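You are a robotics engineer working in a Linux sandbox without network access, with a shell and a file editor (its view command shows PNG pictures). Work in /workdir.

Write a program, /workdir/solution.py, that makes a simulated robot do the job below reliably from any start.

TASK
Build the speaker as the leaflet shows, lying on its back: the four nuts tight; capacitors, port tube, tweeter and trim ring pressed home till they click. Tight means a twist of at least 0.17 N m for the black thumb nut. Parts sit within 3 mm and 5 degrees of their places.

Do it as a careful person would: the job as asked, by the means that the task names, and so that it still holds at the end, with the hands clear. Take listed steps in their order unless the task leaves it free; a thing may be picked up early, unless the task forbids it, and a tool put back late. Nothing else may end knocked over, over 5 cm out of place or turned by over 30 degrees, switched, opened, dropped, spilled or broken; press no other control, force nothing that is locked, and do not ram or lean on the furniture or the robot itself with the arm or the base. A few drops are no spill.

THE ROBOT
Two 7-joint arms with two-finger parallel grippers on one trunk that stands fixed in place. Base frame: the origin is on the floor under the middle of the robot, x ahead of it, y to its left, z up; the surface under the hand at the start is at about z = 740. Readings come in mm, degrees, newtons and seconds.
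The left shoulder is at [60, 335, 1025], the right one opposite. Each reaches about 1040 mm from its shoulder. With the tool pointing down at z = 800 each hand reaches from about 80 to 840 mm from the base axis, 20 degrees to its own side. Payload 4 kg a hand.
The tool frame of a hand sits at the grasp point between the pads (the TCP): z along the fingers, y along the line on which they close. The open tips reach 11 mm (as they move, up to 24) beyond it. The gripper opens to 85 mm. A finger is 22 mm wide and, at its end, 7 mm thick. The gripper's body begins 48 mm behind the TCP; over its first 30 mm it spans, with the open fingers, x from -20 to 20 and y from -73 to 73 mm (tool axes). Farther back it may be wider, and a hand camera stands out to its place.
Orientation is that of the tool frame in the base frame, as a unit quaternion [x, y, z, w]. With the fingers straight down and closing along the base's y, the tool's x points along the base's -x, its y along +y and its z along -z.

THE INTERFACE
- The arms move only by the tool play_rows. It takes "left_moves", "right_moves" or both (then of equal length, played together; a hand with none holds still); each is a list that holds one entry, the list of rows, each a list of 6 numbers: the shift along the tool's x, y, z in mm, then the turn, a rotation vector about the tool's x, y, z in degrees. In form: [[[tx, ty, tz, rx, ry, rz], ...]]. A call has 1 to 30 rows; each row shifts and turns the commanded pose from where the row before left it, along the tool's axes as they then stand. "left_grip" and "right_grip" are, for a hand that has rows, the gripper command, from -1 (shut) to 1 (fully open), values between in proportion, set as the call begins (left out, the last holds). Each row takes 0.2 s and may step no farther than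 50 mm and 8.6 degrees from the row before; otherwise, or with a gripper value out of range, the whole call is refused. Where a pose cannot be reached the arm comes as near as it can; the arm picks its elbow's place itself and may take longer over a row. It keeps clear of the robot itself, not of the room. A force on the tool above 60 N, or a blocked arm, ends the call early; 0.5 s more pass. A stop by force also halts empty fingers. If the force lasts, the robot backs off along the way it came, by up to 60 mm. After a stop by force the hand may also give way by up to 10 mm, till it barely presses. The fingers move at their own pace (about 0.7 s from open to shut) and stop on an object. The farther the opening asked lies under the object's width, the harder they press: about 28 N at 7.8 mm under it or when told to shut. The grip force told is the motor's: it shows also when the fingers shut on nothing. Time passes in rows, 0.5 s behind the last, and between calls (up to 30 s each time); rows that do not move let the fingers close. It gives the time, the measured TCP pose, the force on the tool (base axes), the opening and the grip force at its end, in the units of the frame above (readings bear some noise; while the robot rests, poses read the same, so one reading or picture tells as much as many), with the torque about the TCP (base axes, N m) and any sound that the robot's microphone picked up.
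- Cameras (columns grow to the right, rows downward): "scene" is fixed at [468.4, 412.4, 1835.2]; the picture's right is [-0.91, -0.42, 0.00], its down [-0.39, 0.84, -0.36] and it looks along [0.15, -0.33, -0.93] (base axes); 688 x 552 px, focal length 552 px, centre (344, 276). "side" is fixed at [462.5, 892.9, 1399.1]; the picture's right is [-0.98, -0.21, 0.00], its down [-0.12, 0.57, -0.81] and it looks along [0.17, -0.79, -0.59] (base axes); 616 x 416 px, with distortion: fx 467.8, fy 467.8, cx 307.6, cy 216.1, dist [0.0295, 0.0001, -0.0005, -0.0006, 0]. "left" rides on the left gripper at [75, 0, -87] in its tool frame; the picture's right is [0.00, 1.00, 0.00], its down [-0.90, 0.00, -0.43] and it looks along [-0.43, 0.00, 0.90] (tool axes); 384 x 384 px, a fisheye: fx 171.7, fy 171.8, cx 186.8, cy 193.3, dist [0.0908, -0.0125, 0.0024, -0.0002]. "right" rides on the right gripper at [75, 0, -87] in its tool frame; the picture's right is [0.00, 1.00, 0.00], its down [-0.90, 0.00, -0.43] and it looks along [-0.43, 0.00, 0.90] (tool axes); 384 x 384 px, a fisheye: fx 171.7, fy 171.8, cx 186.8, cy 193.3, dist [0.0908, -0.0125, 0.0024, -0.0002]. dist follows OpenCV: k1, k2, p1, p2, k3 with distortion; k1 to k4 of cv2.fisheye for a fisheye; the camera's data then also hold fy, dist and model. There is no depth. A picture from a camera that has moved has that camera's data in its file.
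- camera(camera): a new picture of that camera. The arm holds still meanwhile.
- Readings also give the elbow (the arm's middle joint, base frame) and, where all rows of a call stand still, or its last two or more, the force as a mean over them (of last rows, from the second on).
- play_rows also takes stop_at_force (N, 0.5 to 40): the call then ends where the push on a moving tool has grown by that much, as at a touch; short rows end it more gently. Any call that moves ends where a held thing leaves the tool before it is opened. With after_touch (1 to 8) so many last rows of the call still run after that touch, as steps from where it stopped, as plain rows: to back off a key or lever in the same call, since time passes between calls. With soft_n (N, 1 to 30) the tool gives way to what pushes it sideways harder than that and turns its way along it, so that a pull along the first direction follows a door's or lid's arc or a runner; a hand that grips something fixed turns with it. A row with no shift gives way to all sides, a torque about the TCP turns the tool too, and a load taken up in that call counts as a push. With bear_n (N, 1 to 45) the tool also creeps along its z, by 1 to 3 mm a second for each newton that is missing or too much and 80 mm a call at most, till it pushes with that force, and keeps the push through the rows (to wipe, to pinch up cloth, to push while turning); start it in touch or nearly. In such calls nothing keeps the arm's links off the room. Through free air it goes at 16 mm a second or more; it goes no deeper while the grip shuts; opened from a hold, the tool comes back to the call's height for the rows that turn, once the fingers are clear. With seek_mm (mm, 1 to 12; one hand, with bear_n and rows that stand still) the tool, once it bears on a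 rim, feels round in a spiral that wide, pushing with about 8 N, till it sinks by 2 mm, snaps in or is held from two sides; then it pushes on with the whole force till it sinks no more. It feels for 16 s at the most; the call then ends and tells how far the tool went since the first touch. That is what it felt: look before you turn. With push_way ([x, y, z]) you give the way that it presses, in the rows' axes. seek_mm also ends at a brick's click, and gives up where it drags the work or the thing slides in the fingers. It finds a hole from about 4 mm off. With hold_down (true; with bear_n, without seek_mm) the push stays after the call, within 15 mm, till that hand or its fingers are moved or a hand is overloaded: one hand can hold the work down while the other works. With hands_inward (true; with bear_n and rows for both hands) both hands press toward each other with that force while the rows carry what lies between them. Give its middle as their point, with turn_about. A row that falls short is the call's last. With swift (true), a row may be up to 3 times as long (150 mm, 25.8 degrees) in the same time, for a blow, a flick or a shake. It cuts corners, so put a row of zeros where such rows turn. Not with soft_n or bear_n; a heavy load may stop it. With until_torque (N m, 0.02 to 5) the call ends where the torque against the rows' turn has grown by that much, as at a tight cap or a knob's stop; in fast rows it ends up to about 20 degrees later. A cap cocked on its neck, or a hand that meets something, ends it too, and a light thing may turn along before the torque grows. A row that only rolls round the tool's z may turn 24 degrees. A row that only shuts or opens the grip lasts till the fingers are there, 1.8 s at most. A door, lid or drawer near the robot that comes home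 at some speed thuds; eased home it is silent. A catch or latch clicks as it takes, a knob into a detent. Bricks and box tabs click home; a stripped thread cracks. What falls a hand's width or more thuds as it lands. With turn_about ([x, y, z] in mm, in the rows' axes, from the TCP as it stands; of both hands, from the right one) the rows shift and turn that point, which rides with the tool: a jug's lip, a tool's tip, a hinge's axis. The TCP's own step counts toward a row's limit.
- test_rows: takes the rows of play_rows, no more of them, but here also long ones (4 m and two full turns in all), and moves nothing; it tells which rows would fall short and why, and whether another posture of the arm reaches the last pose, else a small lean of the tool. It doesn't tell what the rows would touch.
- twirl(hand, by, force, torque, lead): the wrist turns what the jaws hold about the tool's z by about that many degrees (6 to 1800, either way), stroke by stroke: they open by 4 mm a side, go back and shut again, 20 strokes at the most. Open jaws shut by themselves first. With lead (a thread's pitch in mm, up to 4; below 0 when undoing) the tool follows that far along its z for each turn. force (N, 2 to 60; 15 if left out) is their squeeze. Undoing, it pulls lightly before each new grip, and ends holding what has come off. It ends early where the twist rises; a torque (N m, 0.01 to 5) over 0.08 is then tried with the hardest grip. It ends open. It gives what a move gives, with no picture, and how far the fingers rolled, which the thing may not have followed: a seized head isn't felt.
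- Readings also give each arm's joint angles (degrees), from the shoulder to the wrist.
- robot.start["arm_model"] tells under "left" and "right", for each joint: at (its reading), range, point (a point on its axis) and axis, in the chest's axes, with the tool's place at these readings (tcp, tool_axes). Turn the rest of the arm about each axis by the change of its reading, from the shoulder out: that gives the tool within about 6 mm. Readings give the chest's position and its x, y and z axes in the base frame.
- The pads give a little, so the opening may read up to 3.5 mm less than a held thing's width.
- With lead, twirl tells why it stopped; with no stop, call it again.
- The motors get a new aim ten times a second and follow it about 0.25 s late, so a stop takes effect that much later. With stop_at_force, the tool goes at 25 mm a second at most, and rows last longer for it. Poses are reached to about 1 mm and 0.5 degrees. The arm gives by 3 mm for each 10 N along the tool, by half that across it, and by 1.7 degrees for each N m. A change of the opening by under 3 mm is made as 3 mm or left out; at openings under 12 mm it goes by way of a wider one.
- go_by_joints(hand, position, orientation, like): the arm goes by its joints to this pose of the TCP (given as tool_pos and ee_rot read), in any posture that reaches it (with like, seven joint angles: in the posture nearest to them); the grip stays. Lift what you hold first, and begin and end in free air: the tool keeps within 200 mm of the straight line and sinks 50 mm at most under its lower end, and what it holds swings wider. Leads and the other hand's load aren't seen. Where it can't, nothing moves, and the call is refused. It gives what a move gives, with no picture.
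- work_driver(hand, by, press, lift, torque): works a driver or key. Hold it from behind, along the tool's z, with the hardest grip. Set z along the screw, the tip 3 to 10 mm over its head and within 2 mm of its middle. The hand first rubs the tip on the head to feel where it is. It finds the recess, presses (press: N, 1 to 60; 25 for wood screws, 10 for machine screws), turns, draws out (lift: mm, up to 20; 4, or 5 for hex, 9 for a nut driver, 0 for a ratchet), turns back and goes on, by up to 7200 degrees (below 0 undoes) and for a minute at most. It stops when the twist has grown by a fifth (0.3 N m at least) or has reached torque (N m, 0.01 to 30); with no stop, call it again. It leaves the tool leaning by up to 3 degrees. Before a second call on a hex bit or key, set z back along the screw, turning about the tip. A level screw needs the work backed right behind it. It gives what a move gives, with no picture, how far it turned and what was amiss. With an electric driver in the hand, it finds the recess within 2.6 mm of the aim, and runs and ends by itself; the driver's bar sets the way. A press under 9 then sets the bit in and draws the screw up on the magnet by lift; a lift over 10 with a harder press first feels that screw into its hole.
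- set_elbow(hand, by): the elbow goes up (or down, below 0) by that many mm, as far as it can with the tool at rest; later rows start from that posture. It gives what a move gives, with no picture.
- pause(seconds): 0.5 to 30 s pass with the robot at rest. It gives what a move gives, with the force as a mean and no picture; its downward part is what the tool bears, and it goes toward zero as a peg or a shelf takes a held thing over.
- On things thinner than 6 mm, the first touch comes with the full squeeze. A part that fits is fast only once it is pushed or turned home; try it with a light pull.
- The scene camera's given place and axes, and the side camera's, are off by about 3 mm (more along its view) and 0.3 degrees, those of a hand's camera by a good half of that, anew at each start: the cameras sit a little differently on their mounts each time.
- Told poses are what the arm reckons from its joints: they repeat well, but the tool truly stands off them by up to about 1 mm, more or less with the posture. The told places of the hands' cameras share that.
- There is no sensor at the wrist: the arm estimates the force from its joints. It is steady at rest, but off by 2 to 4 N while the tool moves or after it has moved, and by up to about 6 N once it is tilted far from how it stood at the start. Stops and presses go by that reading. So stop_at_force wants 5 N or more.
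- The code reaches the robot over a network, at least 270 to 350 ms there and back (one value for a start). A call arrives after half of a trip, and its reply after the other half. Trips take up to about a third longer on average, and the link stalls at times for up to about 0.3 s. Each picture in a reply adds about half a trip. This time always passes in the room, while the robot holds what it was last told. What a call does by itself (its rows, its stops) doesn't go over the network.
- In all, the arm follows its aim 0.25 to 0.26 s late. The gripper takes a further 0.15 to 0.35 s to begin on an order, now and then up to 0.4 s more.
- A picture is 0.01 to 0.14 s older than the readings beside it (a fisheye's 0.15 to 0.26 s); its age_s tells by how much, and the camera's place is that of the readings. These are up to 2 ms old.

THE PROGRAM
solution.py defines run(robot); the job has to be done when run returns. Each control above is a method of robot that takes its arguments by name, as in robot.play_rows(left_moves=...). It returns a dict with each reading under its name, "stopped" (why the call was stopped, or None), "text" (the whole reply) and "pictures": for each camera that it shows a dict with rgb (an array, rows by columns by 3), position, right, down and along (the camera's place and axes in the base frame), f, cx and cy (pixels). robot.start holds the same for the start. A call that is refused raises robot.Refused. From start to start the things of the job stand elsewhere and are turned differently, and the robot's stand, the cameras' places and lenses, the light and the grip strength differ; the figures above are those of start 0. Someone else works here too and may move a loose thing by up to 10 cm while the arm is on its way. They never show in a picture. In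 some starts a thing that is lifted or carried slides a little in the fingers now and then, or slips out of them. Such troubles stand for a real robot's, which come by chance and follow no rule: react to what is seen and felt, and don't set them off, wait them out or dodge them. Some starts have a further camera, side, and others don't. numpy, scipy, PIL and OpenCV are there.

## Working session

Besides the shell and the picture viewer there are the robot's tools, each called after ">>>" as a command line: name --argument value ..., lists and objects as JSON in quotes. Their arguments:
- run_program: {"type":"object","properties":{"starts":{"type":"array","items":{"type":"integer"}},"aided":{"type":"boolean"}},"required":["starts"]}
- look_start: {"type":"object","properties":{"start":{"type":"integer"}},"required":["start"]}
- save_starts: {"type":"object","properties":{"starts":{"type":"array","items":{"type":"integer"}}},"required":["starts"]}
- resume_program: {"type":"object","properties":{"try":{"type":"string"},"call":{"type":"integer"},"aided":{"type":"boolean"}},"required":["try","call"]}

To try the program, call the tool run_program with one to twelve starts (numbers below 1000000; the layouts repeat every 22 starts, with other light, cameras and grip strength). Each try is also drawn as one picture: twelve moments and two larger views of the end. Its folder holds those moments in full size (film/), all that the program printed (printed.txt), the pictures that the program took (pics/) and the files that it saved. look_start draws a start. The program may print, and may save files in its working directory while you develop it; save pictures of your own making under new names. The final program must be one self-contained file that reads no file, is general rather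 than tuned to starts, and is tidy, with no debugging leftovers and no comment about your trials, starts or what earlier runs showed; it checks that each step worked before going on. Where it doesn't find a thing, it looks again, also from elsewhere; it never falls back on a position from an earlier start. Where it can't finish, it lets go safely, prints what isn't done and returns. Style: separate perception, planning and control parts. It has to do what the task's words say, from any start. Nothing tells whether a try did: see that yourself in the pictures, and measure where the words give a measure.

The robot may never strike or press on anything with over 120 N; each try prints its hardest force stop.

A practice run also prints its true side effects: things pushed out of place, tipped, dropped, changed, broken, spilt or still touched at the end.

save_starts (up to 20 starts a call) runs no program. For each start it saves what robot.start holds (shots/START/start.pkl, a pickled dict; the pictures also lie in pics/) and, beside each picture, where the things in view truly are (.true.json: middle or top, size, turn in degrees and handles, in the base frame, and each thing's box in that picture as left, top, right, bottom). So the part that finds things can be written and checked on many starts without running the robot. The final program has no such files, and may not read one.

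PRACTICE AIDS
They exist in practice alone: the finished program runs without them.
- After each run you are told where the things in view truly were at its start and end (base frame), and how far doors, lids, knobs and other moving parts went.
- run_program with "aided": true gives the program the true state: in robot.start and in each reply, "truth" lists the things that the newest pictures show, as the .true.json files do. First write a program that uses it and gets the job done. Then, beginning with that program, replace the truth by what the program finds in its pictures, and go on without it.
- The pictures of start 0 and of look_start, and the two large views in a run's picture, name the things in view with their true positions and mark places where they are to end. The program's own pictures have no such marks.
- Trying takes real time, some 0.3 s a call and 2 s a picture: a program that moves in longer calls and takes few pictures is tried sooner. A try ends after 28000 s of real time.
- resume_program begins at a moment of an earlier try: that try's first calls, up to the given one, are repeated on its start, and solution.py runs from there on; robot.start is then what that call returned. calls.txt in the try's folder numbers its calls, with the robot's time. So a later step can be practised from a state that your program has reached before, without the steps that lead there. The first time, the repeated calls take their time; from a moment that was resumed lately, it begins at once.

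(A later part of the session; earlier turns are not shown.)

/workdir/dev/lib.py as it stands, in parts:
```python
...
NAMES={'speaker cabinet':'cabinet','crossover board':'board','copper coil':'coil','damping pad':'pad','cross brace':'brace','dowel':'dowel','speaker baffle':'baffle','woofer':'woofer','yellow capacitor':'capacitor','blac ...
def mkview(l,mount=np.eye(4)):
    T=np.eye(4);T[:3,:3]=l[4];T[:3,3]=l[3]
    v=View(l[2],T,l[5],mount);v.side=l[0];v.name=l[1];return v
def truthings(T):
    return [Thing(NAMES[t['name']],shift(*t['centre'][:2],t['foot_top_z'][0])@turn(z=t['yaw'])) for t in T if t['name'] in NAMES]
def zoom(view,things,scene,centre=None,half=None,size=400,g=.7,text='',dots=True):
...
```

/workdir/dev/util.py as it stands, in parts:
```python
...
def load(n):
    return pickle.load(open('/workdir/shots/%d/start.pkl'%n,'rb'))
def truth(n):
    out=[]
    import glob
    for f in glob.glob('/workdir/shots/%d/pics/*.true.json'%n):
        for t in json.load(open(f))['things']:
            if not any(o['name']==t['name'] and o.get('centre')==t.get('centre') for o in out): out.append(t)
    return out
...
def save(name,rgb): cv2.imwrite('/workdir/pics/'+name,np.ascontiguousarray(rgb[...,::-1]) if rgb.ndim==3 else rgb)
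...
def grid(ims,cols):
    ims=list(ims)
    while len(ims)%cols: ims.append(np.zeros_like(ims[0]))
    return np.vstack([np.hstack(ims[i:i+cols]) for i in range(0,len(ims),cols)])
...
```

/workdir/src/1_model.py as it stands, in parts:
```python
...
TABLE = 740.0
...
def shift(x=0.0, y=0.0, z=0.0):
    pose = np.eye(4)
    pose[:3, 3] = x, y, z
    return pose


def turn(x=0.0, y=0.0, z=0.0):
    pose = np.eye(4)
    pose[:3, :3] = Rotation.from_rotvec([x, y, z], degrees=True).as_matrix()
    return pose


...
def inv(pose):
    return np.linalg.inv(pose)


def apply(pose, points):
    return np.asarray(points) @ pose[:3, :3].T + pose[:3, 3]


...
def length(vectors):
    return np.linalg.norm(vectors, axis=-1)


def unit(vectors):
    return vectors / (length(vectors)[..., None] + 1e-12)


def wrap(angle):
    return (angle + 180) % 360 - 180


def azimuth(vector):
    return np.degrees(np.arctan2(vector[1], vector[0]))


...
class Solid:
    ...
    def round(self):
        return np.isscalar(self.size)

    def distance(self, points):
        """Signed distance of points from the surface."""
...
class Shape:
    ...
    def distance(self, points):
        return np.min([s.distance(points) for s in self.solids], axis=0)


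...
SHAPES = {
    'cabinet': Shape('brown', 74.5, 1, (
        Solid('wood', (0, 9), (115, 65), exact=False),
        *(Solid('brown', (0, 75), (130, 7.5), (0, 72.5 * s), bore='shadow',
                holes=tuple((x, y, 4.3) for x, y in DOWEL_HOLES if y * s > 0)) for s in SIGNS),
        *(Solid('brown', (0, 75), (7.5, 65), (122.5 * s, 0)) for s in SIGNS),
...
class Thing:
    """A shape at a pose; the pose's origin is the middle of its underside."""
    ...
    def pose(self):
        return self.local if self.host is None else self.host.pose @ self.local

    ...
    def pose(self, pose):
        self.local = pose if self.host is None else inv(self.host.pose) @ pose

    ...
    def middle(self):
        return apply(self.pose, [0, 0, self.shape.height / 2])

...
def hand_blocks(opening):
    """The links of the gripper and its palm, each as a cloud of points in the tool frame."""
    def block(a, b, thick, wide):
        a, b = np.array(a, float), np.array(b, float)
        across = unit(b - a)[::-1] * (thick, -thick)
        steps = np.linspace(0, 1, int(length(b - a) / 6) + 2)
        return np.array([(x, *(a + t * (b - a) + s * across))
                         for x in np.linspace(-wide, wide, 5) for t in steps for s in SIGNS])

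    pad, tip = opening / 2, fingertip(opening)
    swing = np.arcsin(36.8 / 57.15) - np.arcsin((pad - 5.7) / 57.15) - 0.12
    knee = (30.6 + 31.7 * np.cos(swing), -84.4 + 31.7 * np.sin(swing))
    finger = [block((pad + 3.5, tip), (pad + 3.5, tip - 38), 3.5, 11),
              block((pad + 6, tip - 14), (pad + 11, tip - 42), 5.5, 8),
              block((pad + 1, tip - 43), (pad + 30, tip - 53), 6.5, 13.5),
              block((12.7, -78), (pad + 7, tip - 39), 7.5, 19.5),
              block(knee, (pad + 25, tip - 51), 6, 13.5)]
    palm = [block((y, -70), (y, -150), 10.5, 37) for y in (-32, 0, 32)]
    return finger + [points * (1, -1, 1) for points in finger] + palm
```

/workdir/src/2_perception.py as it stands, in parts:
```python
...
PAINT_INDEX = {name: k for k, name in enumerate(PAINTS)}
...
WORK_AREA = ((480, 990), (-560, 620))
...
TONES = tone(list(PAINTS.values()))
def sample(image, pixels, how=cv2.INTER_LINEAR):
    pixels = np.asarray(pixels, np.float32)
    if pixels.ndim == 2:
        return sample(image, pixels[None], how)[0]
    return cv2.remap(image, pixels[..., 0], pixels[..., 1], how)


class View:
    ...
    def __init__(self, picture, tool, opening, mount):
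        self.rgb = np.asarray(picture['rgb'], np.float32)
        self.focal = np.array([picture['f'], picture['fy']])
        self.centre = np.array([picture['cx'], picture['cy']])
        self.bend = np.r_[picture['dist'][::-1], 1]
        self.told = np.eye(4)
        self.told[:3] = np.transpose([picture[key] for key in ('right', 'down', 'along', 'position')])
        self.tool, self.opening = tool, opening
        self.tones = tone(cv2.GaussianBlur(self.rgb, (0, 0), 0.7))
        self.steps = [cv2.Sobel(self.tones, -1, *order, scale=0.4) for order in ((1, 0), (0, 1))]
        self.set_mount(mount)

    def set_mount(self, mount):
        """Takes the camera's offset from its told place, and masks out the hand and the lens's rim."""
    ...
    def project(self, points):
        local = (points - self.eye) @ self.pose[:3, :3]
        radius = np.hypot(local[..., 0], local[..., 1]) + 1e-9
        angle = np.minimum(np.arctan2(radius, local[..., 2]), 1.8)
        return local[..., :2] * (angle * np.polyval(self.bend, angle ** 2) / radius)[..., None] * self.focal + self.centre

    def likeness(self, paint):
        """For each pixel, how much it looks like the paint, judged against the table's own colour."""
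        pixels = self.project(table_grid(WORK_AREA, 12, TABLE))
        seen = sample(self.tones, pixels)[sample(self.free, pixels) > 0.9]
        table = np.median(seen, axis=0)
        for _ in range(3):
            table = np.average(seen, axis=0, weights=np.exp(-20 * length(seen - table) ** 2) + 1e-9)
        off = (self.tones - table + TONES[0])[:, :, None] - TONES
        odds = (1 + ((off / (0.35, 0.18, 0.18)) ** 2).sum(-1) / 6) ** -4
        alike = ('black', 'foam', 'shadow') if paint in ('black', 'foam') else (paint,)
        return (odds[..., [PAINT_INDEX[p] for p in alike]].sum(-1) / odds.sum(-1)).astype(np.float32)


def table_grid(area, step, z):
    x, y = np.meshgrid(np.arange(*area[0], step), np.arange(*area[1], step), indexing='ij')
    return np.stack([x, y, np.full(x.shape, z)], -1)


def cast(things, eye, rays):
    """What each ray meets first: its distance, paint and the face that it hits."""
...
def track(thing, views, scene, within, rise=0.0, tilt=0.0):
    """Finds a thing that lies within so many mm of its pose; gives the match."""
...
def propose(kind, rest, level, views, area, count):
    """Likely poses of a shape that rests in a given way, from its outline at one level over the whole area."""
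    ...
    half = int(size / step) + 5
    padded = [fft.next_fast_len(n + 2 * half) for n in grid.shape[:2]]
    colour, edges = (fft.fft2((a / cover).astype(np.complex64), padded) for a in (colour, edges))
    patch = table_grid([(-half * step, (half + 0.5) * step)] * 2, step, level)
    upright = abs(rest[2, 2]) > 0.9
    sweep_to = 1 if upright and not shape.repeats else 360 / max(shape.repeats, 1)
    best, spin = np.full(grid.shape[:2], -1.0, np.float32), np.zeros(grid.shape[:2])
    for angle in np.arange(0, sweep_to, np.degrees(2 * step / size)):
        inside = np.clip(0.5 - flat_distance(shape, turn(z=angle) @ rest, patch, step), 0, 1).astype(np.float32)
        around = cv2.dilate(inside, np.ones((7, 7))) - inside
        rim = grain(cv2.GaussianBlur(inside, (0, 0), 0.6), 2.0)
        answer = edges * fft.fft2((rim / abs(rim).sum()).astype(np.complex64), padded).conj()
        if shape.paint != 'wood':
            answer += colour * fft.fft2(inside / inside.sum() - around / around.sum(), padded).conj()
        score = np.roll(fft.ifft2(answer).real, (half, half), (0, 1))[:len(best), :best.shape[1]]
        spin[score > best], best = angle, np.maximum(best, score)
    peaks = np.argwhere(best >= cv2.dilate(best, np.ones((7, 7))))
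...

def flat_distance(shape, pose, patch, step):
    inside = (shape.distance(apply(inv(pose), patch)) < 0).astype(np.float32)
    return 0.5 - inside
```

View /workdir/pics/a.png

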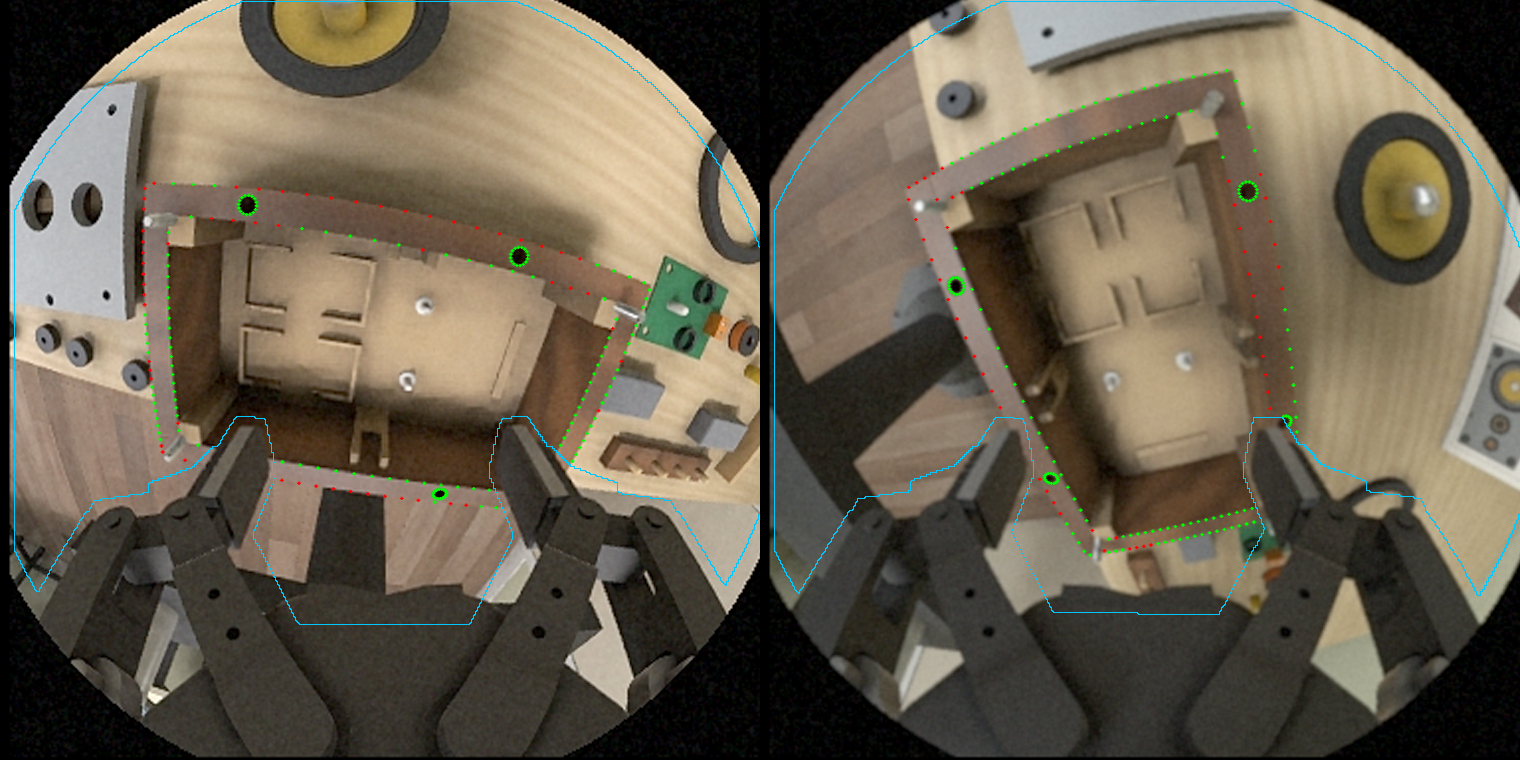

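```bash
cd /workdir/src; python3 - <<'E'
import re
s=open('1_model.py').read()
s=s.replace("palm = [block((y, -70), (y, -150), 10.5, 37) for y in (-32, 0, 32)]","palm = [block((y, z), (y, -150), 11, wide) for y in (-28, 0, 28) for z, wide in ((-48, 15), (-68, 37))]")
s=s.replace("block((pad + 1, tip - 43), (pad + 30, tip - 53), 6.5, 13.5)","block((pad + 1, tip - 44), (pad + 29, tip - 53), 6, 13.5)")
s=s.replace("block((12.7, -78), (pad + 7, tip - 39), 7.5, 19.5)","block((12.7, -78), (pad + 9, tip - 42), 7.5, 19.5)")
open('1_model.py','w').write(s)
s=open('2_perception.py').read()
s=s.replace("inside = np.clip(0.5 - flat_distance(shape, turn(z=angle) @ rest, patch, step), 0, 1).astype(np.float32)","inside = (shape.distance(apply(inv(turn(z=angle) @ rest), patch)) < 0).astype(np.float32)")
s=s[:s.index("def flat_distance")]
s=s.replace('''        self.set_mount(mount)

''','''        self.odds = None
        self.set_mount(mount)

''',1)
a=s.index("        pixels = self.project(table_grid(WORK_AREA");b=s.index("def table_grid")
s=s[:a]+'''        if self.odds is None:
            pixels = self.project(table_grid(WORK_AREA, 12, TABLE))
            seen = sample(self.tones, pixels)[sample(self.free, pixels) > 0.9]
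            table = np.median(seen, axis=0)
            for _ in range(3):
                table = np.average(seen, axis=0, weights=np.exp(-20 * length(seen - table) ** 2) + 1e-9)
            off = (self.tones - table + TONES[0])[:, :, None] - TONES
            self.odds = (1 + ((off / (0.35, 0.18, 0.18)) ** 2).sum(-1) / 6) ** -4
        alike = ('black', 'foam', 'shadow') if paint in ('black', 'foam') else (paint,)
        return (self.odds[..., [PAINT_INDEX[p] for p in alike]].sum(-1) / self.odds.sum(-1)).astype(np.float32)


'''+s[b:]
open('2_perception.py','w').write(s)
E
cd ../dev; cat > t2.py <<'E'
from lib import *
M=pickle.load(open('mounts.pkl','rb'));ims=[];W={}
KIT=[('cabinet',1,0),('baffle',1,14),('woofer',1,0),('ring',1,0),('board',1,0),('holder',1,0),('pad',2,0),('tweeter',1,0),('port',1,0),('coil',1,0),('nut',4,0),('capacitor',2,0),('brace',1,0)]
for n in eval(sys.argv[1]):
    L=pickle.load(open('../runs/011_start%d/log.pkl'%n,'rb'));T=truthings(pickle.load(open('../runs/011_start%d/truth.pkl'%n,'rb')))
    V=[mkview(l,M[n,l[0]]) for l in L if l[1]=='survey'];scene=[];t0=time.time();out=[]
    for kind,count,z in KIT:
        c=propose(kind,shift(z=740+z),740+z+SHAPES[kind].level,V,WORK_AREA,40);res=[]
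        for sc,p in c:
            t=Thing(kind,p)
            if any(length((t.middle-o.middle)[:2])<5 or o.distance(np.array([[*t.middle[:2],zz] for zz in range(742,800,5)])).min()<3 for o in scene+[r[2] for r in res]): continue
            res.append((track(t,V,scene,3),sc,t))
            if len(res)>=count+3: break
        res.sort(key=lambda r:-r[0]-r[1]/2)
        scene+=[r[2] for r in res[:count]]
        err=[min([length(o.middle-r[2].middle) for o in T if o.kind==kind] or [-1]) for r in res[:count]]
        out.append('%s '%kind+' '.join('%.2f/%.2f'%r[:2] for r in res[max(0,count-1):count+1])+' e'+','.join('%.1f'%e for e in err))
    print(n,'%.1fs'%(time.time()-t0),' | '.join(out));W[n]=[(t.kind,t.pose) for t in scene]
    ims+=[zoom(v,scene,scene,v.eye+v.pose[:3,2]*100,192,760)[:520] for v in V]
pickle.dump(W,open('worlds.pkl','wb'))
save('a.png',grid(ims[4:8],2))
E
python3 t2.py 1,2,3,4,5,6,9,14
```

```text
1 9.2s cabinet 0.54/0.63 0.14/0.35 e0.4 | baffle 0.52/0.88 0.10/0.27 e0.8 | woofer 0.70/1.28 0.55/1.15 e2.4 | ring 0.74/1.41 0.54/0.36 e-1.0 | board 0.56/0.77 0.04/0.46 e0.7 | holder 0.61/0.54 0.28/0.61 e-1.0 | pad 0.56/0.82 0.26/0.63 e1.6,0.3 | tweeter 0.79/1.12 0.29/0.95 e-1.0 | port 0.77/1.43 0.44/0.83 e-1.0 | coil 0.57/1.26 0.41/0.84 e1.0 | nut 0.75/0.88 0.37/0.69 e0.4,61.8,161.0,0.8 | capacitor 0.50/0.58 0.10/0.38 e1.1,1.2 | brace 0.37/0.69 0.33/0.66 e188.8
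2 9.7s cabinet 0.48/0.54 0.18/0.23 e0.6 | baffle 0.54/0.89 0.11/0.33 e1.0 | woofer 0.69/1.10 0.56/1.11 e2.8 | ring 0.74/1.37 0.39/0.33 e-1.0 | board 0.53/0.86 0.07/0.40 e0.5 | holder 0.67/0.58 0.33/0.52 e-1.0 | pad 0.53/0.81 0.31/0.84 e2.5,0.1 | tweeter 0.83/1.21 0.23/0.82 e-1.0 | port 0.64/1.13 0.50/0.84 e-1.0 | coil 0.52/1.22 0.33/0.88 e2.0 | nut 0.78/0.79 0.34/0.66 e1.0,0.9,40.7,104.6 | capacitor 0.51/0.52 0.04/0.48 e1.6,2.4 | brace 0.38/0.64 0.33/0.61 e729.1
3 9.0s cabinet 0.43/0.61 0.16/0.43 e1.1 | baffle 0.52/0.84 0.15/0.28 e1.1 | woofer 0.74/1.33 0.50/1.04 e0.4 | ring 0.71/1.24 0.35/0.34 e-1.0 | board 0.58/0.75 0.05/0.42 e1.4 | holder 0.65/0.59 0.27/0.52 e-1.0 | pad 0.57/0.83 0.27/0.80 e1.0,1.8 | tweeter 0.80/1.13 0.23/0.65 e-1.0 | port 0.67/0.98 0.53/0.87 e-1.0 | coil 0.61/1.17 0.31/0.91 e1.7 | nut 0.73/1.01 0.32/0.70 e1.5,1.8,82.1,176.5 | capacitor 0.56/0.52 0.09/0.49 e0.6,3.0 | brace 0.36/0.72 0.38/0.66 e683.3
4 8.9s cabinet 0.55/0.59 0.15/0.40 e0.7 | baffle 0.50/0.85 0.15/0.26 e0.2 | woofer 0.73/1.33 0.52/0.75 e0.4 | ring 0.71/0.88 0.38/0.36 e-1.0 | board 0.57/0.88 0.04/0.40 e0.7 | holder 0.63/0.55 0.19/0.52 e-1.0 | pad 0.57/0.87 0.25/0.59 e2.0,2.1 | tweeter 0.81/1.10 0.29/0.91 e-1.0 | port 0.85/1.50 0.49/0.84 e-1.0 | coil 0.58/1.19 0.32/0.89 e1.1 | nut 0.72/0.96 0.33/0.71 e0.3,0.4,0.4,0.3 | capacitor 0.48/0.48 0.06/0.46 e1.7,3.1 | brace 0.37/0.61 0.31/0.71 e567.9
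5 8.5s cabinet 0.46/0.65 0.13/0.42 e1.0 | baffle 0.53/0.88 0.16/0.26 e1.7 | woofer 0.71/1.29 0.56/1.13 e2.0 | ring 0.72/1.39 0.35/0.36 e-1.0 | board 0.57/0.83 0.05/0.39 e3.5 | holder 0.61/0.54 0.23/0.51 e-1.0 | pad 0.57/0.86 0.26/0.65 e2.4,3.7 | tweeter 0.83/1.10 0.29/0.97 e-1.0 | port 0.71/1.40 0.50/0.85 e-1.0 | coil 0.57/1.19 0.43/0.88 e1.2 | nut 0.68/0.95 0.39/0.71 e44.3,1.5,1.6,165.1 | capacitor 0.47/0.58 0.11/0.41 e1.6,2.7 | brace 0.56/0.56 0.34/0.70 e1.7
6 8.4s cabinet 0.56/0.60 0.15/0.35 e0.7 | baffle 0.52/0.85 0.14/0.24 e1.3 | woofer 0.72/1.16 0.54/1.11 e1.1 | ring 0.72/1.37 0.44/0.35 e-1.0 | board 0.54/0.75 0.09/0.40 e1.0 | holder 0.62/0.56 0.21/0.57 e-1.0 | pad 0.45/0.83 0.13/0.60 e0.7,0.7 | tweeter 0.84/1.13 0.28/0.88 e-1.0 | port 0.78/1.48 0.45/0.81 e-1.0 | coil 0.54/1.11 0.37/0.86 e2.4 | nut 0.71/0.70 0.42/0.74 e2.2,1.5,1.6,38.9 | capacitor 0.50/0.51 0.08/0.35 e0.9,3.3 | brace 0.35/0.70 0.34/0.72 e154.1
9 9.0s cabinet 0.52/0.61 0.11/0.39 e0.8 | baffle 0.52/0.91 0.14/0.28 e0.9 | woofer 0.70/1.31 0.50/0.84 e1.4 | ring 0.67/0.99 0.36/0.36 e2.0 | board 0.55/0.71 0.09/0.38 e0.8 | holder 0.61/0.55 0.34/0.57 e-1.0 | pad 0.57/0.76 0.27/0.74 e2.6,1.8 | tweeter 0.79/1.06 0.30/0.85 e1.7 | port 0.68/1.31 0.54/0.83 e-1.0 | coil 0.51/1.25 0.40/0.85 e1.4 | nut 0.65/0.95 0.46/0.69 e1.1,1.1,1.9,1.2 | capacitor 0.44/0.51 0.29/0.35 e1.0,2.1 | brace 0.52/0.60 0.35/0.63 e0.8
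14 8.9s cabinet 0.48/0.61 0.16/0.39 e1.3 | baffle 0.53/0.89 0.17/0.31 e1.8 | woofer 0.73/1.32 0.54/1.11 e0.9 | ring 0.69/1.37 0.49/0.36 e-1.0 | board 0.55/0.81 0.05/0.42 e1.4 | holder 0.63/0.56 0.26/0.57 e-1.0 | pad 0.53/0.84 0.30/0.79 e1.6,2.2 | tweeter 0.85/1.17 0.23/0.65 e-1.0 | port 0.68/0.96 0.51/0.85 e-1.0 | coil 0.53/1.25 0.32/0.87 e2.2 | nut 0.79/0.82 0.37/0.73 e1.1,1.6,54.3,117.8 | capacitor 0.52/0.55 0.08/0.45 e0.6,0.4 | brace 0.62/0.58 0.32/0.65 e1.7
```

View /workdir/pics/a.png

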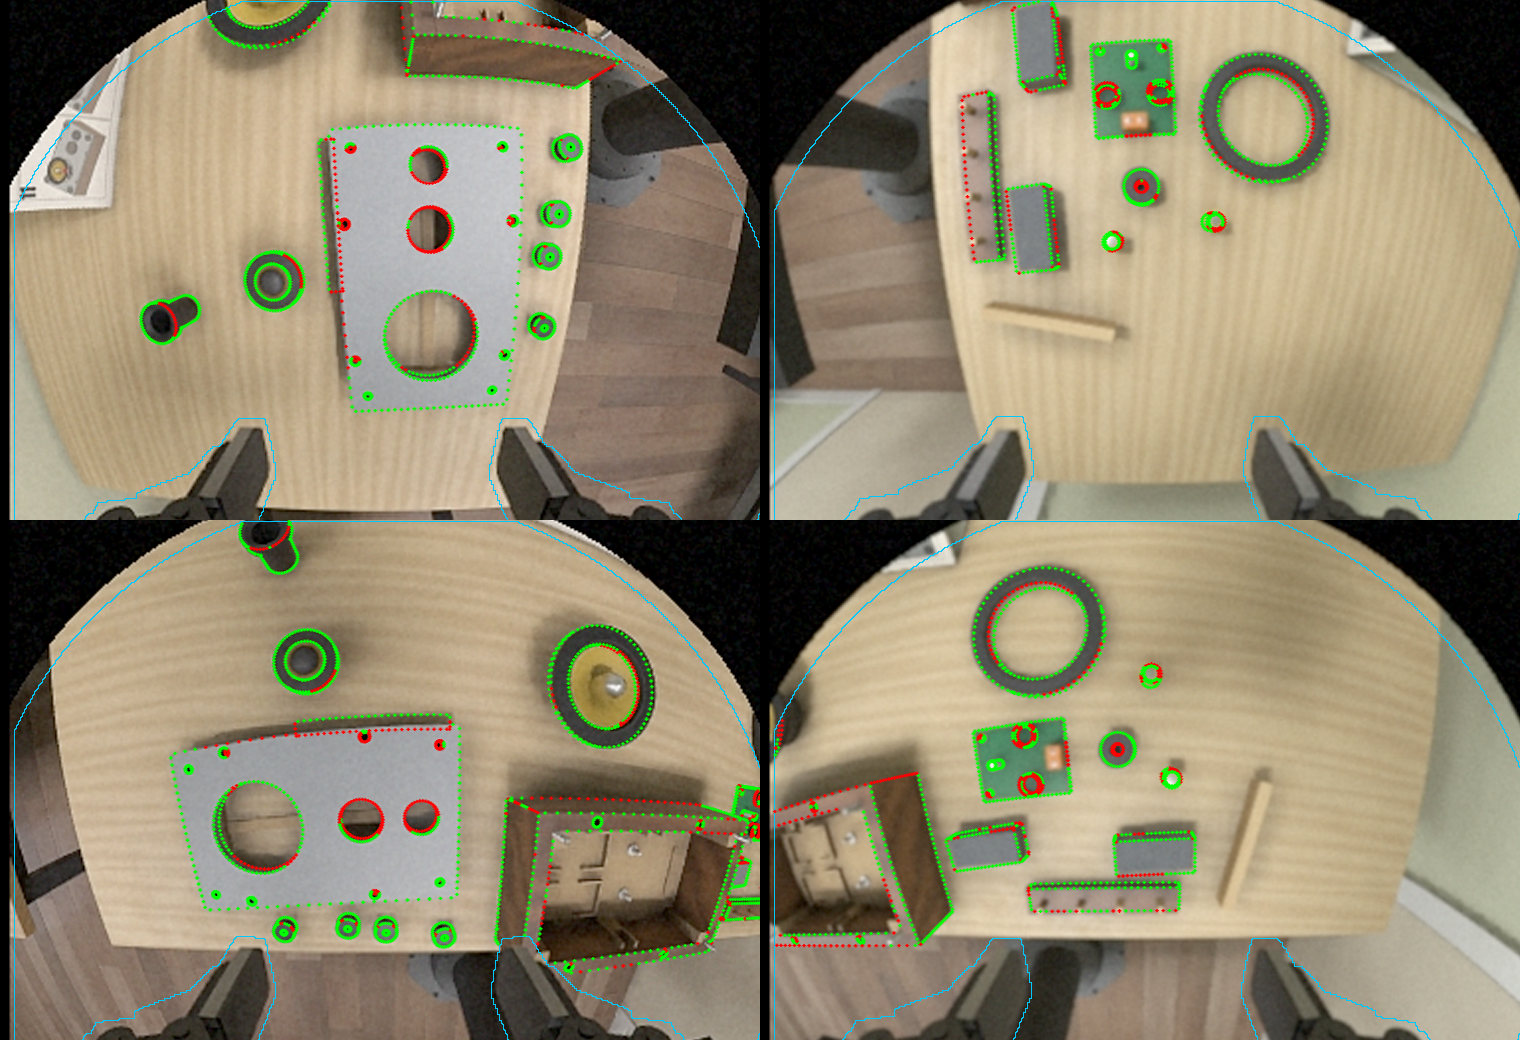

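```bash
cd /workdir/dev; cat > t3.py <<'E'
from lib import *
M=pickle.load(open('mounts.pkl','rb'));W=pickle.load(open('worlds.pkl','rb'));ims=[];C={}
def rays(v):
    u=np.stack(np.meshgrid(np.arange(0,384,1),np.arange(0,280,1)),-1).reshape(-1,2);a=(u-v.centre)/v.focal;r=length(a)
    th=np.linspace(0,1.8,500);t=np.interp(r,th*np.polyval(v.bend,th**2),th)
    return u,np.c_[unit(a)*np.sin(t)[:,None],np.cos(t)]@v.pose[:3,:3].T
for n in (1,2,3,4,5,6,9,14):
    L=pickle.load(open('../runs/011_start%d/log.pkl'%n,'rb'));T=truthings(pickle.load(open('../runs/011_start%d/truth.pkl'%n,'rb')))
    scene=T+[Thing(k,p) for k,p in W[n] if k!='brace' and not any(t.kind==k and length(t.pose[:3,3]-p[:3,3])<8 for t in T)]
    out=[]
    for l in L[13:]:
        v=mkview(l,M[n,l[0]]);k=NAMES[l[1]];t=[t for t in T if t.kind==k][0];p0=t.pose.copy()
        m=track(t,[v],scene,5);out.append('%s %.2f %s %.1f'%(k[:4],m,(t.pose-p0)[:2,3].round(1),wrap(azimuth(t.pose[:,0])-azimuth(p0[:,0]))))
        if n in(9,): ims.append(zoom(v,[t],scene,size=380,text=k))
        if n in (1,2,4,9):
            u,r=rays(v);d,p,f=cast(scene,v.eye,r);lab=(p*2+(f>0)).reshape(280,384).astype(np.uint8);P=v.eye+r*d[:,None]
            ok=(cv2.erode(lab,np.ones((3,3)))==cv2.dilate(lab,np.ones((3,3))))&(v.free[:280]>0)&((P[:,0]>500)&(P[:,0]<900)&(abs(P[:,1])<550)).reshape(280,384)
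            tb=np.median(v.tones[:280][ok&(lab==0)],0)
            for q in np.unique(lab[ok]): C.setdefault(q,[]).append(np.median(v.tones[:280][ok&(lab==q)],0)-tb)
    print(n,' | '.join(out))
for q in sorted(C):
    c=np.array(C[q]);m=np.median(c,0)
    print(list(PAINTS)[q//2],'side' if q%2 else 'top',len(c),m,1.48*np.median(abs(c-m),0),(np.exp(np.linalg.solve(OPPONENTS,m+TONES[0]))-15).round(),'nom',TONES[q//2]-TONES[0])
save('a.png',grid(ims,4))
E
python3 t3.py
```

```text
1 baff 0.62 [-0.1 -0.5] 0.0 | woof 0.70 [ 0.9 -0.1] 0.0 | nut 0.77 [-0.   0.8] 0.0 | boar 0.76 [ 0.2 -1.2] -0.2 | coil 0.61 [ 1.5 -0. ] 0.0 | pad 0.62 [ 0.8 -0.5] -0.1 | brac 0.49 [ 0.6 -1. ] -0.2 | dowe 0.44 [-0.3 -0.1] 0.0 | capa 0.58 [ 0.2 -0.7] 0.0
2 baff 0.61 [ 0.1 -0.4] -0.0 | woof 0.65 [ 1.8 -0.6] 0.0 | nut 0.77 [ 0.5 -0. ] 0.0 | boar 0.75 [ 0.7 -1.5] 0.3 | coil 0.60 [1.6 0.1] 0.0 | pad 0.64 [ 1.  -0.2] -0.0 | brac 0.50 [ 0.7 -0.2] 0.1 | dowe 0.55 [-0.2  0.2] 0.0 | capa 0.55 [-0.1 -0.2] 0.0
3 baff 0.57 [-0.2  0.2] -0.2 | woof 0.72 [0.9 0.5] 0.0 | nut 0.77 [0.  0.2] 0.0 | boar 0.77 [0.5 0.6] -0.1 | coil 0.62 [0.8 1.2] 0.0 | pad 0.68 [0.8 0.1] 0.3 | brac 0.50 [0.1 0.7] -0.7 | dowe 0.63 [1.4 0.7] 0.0 | capa 0.51 [-0.3  1.1] 0.0
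4 baff 0.58 [-0.1 -0.4] 0.3 | woof 0.69 [ 0.6 -1.4] 0.0 | nut 0.79 [-0.   0.6] 0.0 | boar 0.73 [ 0.  -0.2] 0.4 | coil 0.63 [1.2 0.2] 0.0 | pad 0.66 [0.1 0.5] 0.3 | brac 0.50 [-1.1  0.5] -0.2 | dowe 0.65 [-0.4  0.7] 0.0 | capa 0.52 [-0.3 -0. ] 0.0
5 baff 0.60 [-0.1  1.4] 0.0 | woof 0.70 [1.5 1.2] 0.0 | nut 0.76 [0.  1.5] 0.0 | boar 0.76 [-0.6  1.6] -0.0 | coil 0.64 [-0.3  1.9] 0.0 | pad 0.65 [-0.3  2. ] -0.5 | brac 0.53 [-0.7  1.1] -0.2 | dowe 0.67 [-1.6  1.3] 0.0 | capa 0.57 [-1.1  1.2] 0.0
6 baff 0.61 [0.  0.1] -0.5 | woof 0.66 [ 2.  -0.3] 0.0 | nut 0.76 [0.2 1.2] 0.0 | boar 0.72 [0.7 0.5] 0.4 | coil 0.57 [1.8 0.6] 0.0 | pad 0.59 [0.9 1. ] 0.1 | brac 0.44 [1.6 0.9] -0.6 | dowe 0.40 [-0.1  1.5] 0.0 | capa 0.54 [0.3 0.7] 0.0
9 baff 0.61 [-0.9  0.2] -0.4 | woof 0.69 [0.7 0.9] 0.0 | nut 0.77 [-0.2  1.2] 0.0 | twee 0.86 [-0.2  0.4] 0.0 | boar 0.73 [-0.2 -0.8] 0.6 | coil 0.63 [-0.   0.2] 0.0 | pad 0.64 [0.3 0.1] 0.1 | brac 0.51 [ 0.1 -0.2] -0.4 | dowe 0.63 [-0.9  0. ] 0.0 | capa 0.58 [-0.4 -0.6] 0.0 | ring 0.68 [ 1.1 -1.7] 0.0
14 baff 0.59 [ 1.2 -0.5] 0.2 | woof 0.66 [1.3 0.1] 0.0 | nut 0.78 [1.  0.5] 0.0 | boar 0.77 [0.5 0.6] 0.4 | coil 0.62 [0.7 1.2] 0.0 | pad 0.64 [0.4 1.2] -0.2 | brac 0.51 [0.1 1.5] -1.1 | dowe 0.59 [-0.2 -0. ] 0.0 | capa 0.60 [-0.1  0.2] 0.0
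table top 38 [0. 0. 0.] [0. 0. 0.] [190. 158. 110.] nom [0. 0. 0.]
wood top 28 [-0.06  0.07  0.04] [0.14 0.02 0.03] [182. 146. 101.] nom [-0.03  0.05  0.14]
wood side 26 [-0.7   0.19  0.29] [0.28 0.03 0.04] [98. 71. 41.] nom [-0.03  0.05  0.14]
brown top 29 [-0.35  0.19 -0.13] [0.13 0.09 0.18] [132.  98.  77.] nom [-0.56  0.32 -0.07]
brown side 32 [-1.03  0.37  0.29] [0.18 0.04 0.08] [70. 45. 25.] nom [-0.56  0.32 -0.07]
grey top 11 [ 0.1  -0.33 -0.64] [0.11 0.   0.04] [170. 169. 159.] nom [-0.   -0.4  -0.79]
grey side 11 [-0.7  -0.22 -0.43] [0.17 0.01 0.04] [74. 69. 58.] nom [-0.   -0.4  -0.79]
green top 25 [-0.71 -1.6  -0.57] [0.17 0.12 0.03] [46. 99. 61.] nom [-0.75 -2.14 -0.7 ]
black top 38 [-0.91 -0.27 -0.56] [0.15 0.01 0.07] [55. 52. 47.] nom [-0.96 -0.34 -0.74]
black side 38 [-1.2  -0.07 -0.19] [0.15 0.05 0.12] [43. 36. 25.] nom [-0.96 -0.34 -0.74]
foam top 22 [-0.34 -0.32 -0.69] [0.14 0.01 0.03] [103. 102. 100.] nom [-0.55 -0.34 -0.74]
foam side 20 [-0.99 -0.17 -0.31] [0.12 0.04 0.05] [54. 48. 37.] nom [-0.55 -0.34 -0.74]
yellow top 11 [-0.56  0.11  0.91] [0.06 0.01 0.04] [127.  98.  36.] nom [-0.3   0.05  1.41]
yellow side 21 [-0.61  0.17  1.11] [0.14 0.04 0.55] [128.  96.  30.] nom [-0.3   0.05  1.41]
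orange top 20 [-0.18  0.52  0.54] [0.13 0.14 0.41] [200. 125.  70.] nom [-0.39  0.87  1.43]
orange side 20 [-0.92  0.66  1.28] [0.11 0.12 0.19] [106.  59.  16.] nom [-0.39  0.87  1.43]
copper side 20 [-1.08  0.78  0.64] [0.23 0.16 0.35] [80. 39. 18.] nom [-1.02  0.78  0.55]
white top 21 [ 0.38 -0.29 -0.52] [0.09 0.02 0.04] [238. 232. 206.] nom [ 0.3  -0.3  -0.59]
white side 23 [-0.26 -0.37 -0.44] [0.25 0.05 0.09] [118. 120.  99.] nom [ 0.3  -0.3  -0.59]
metal top 28 [-0.02 -0.24 -0.36] [0.22 0.03 0.14] [162. 153. 125.] nom [ 0.1  -0.32 -0.65]
metal side 29 [-0.31 -0.21 -0.37] [0.11 0.06 0.12] [118. 110.  90.] nom [ 0.1  -0.32 -0.65]
shadow side 12 [-1.79  0.05 -0.21] [0.19 0.43 0.23] [18. 12.  8.] nom [-1.8  -0.13 -0.5 ]
```

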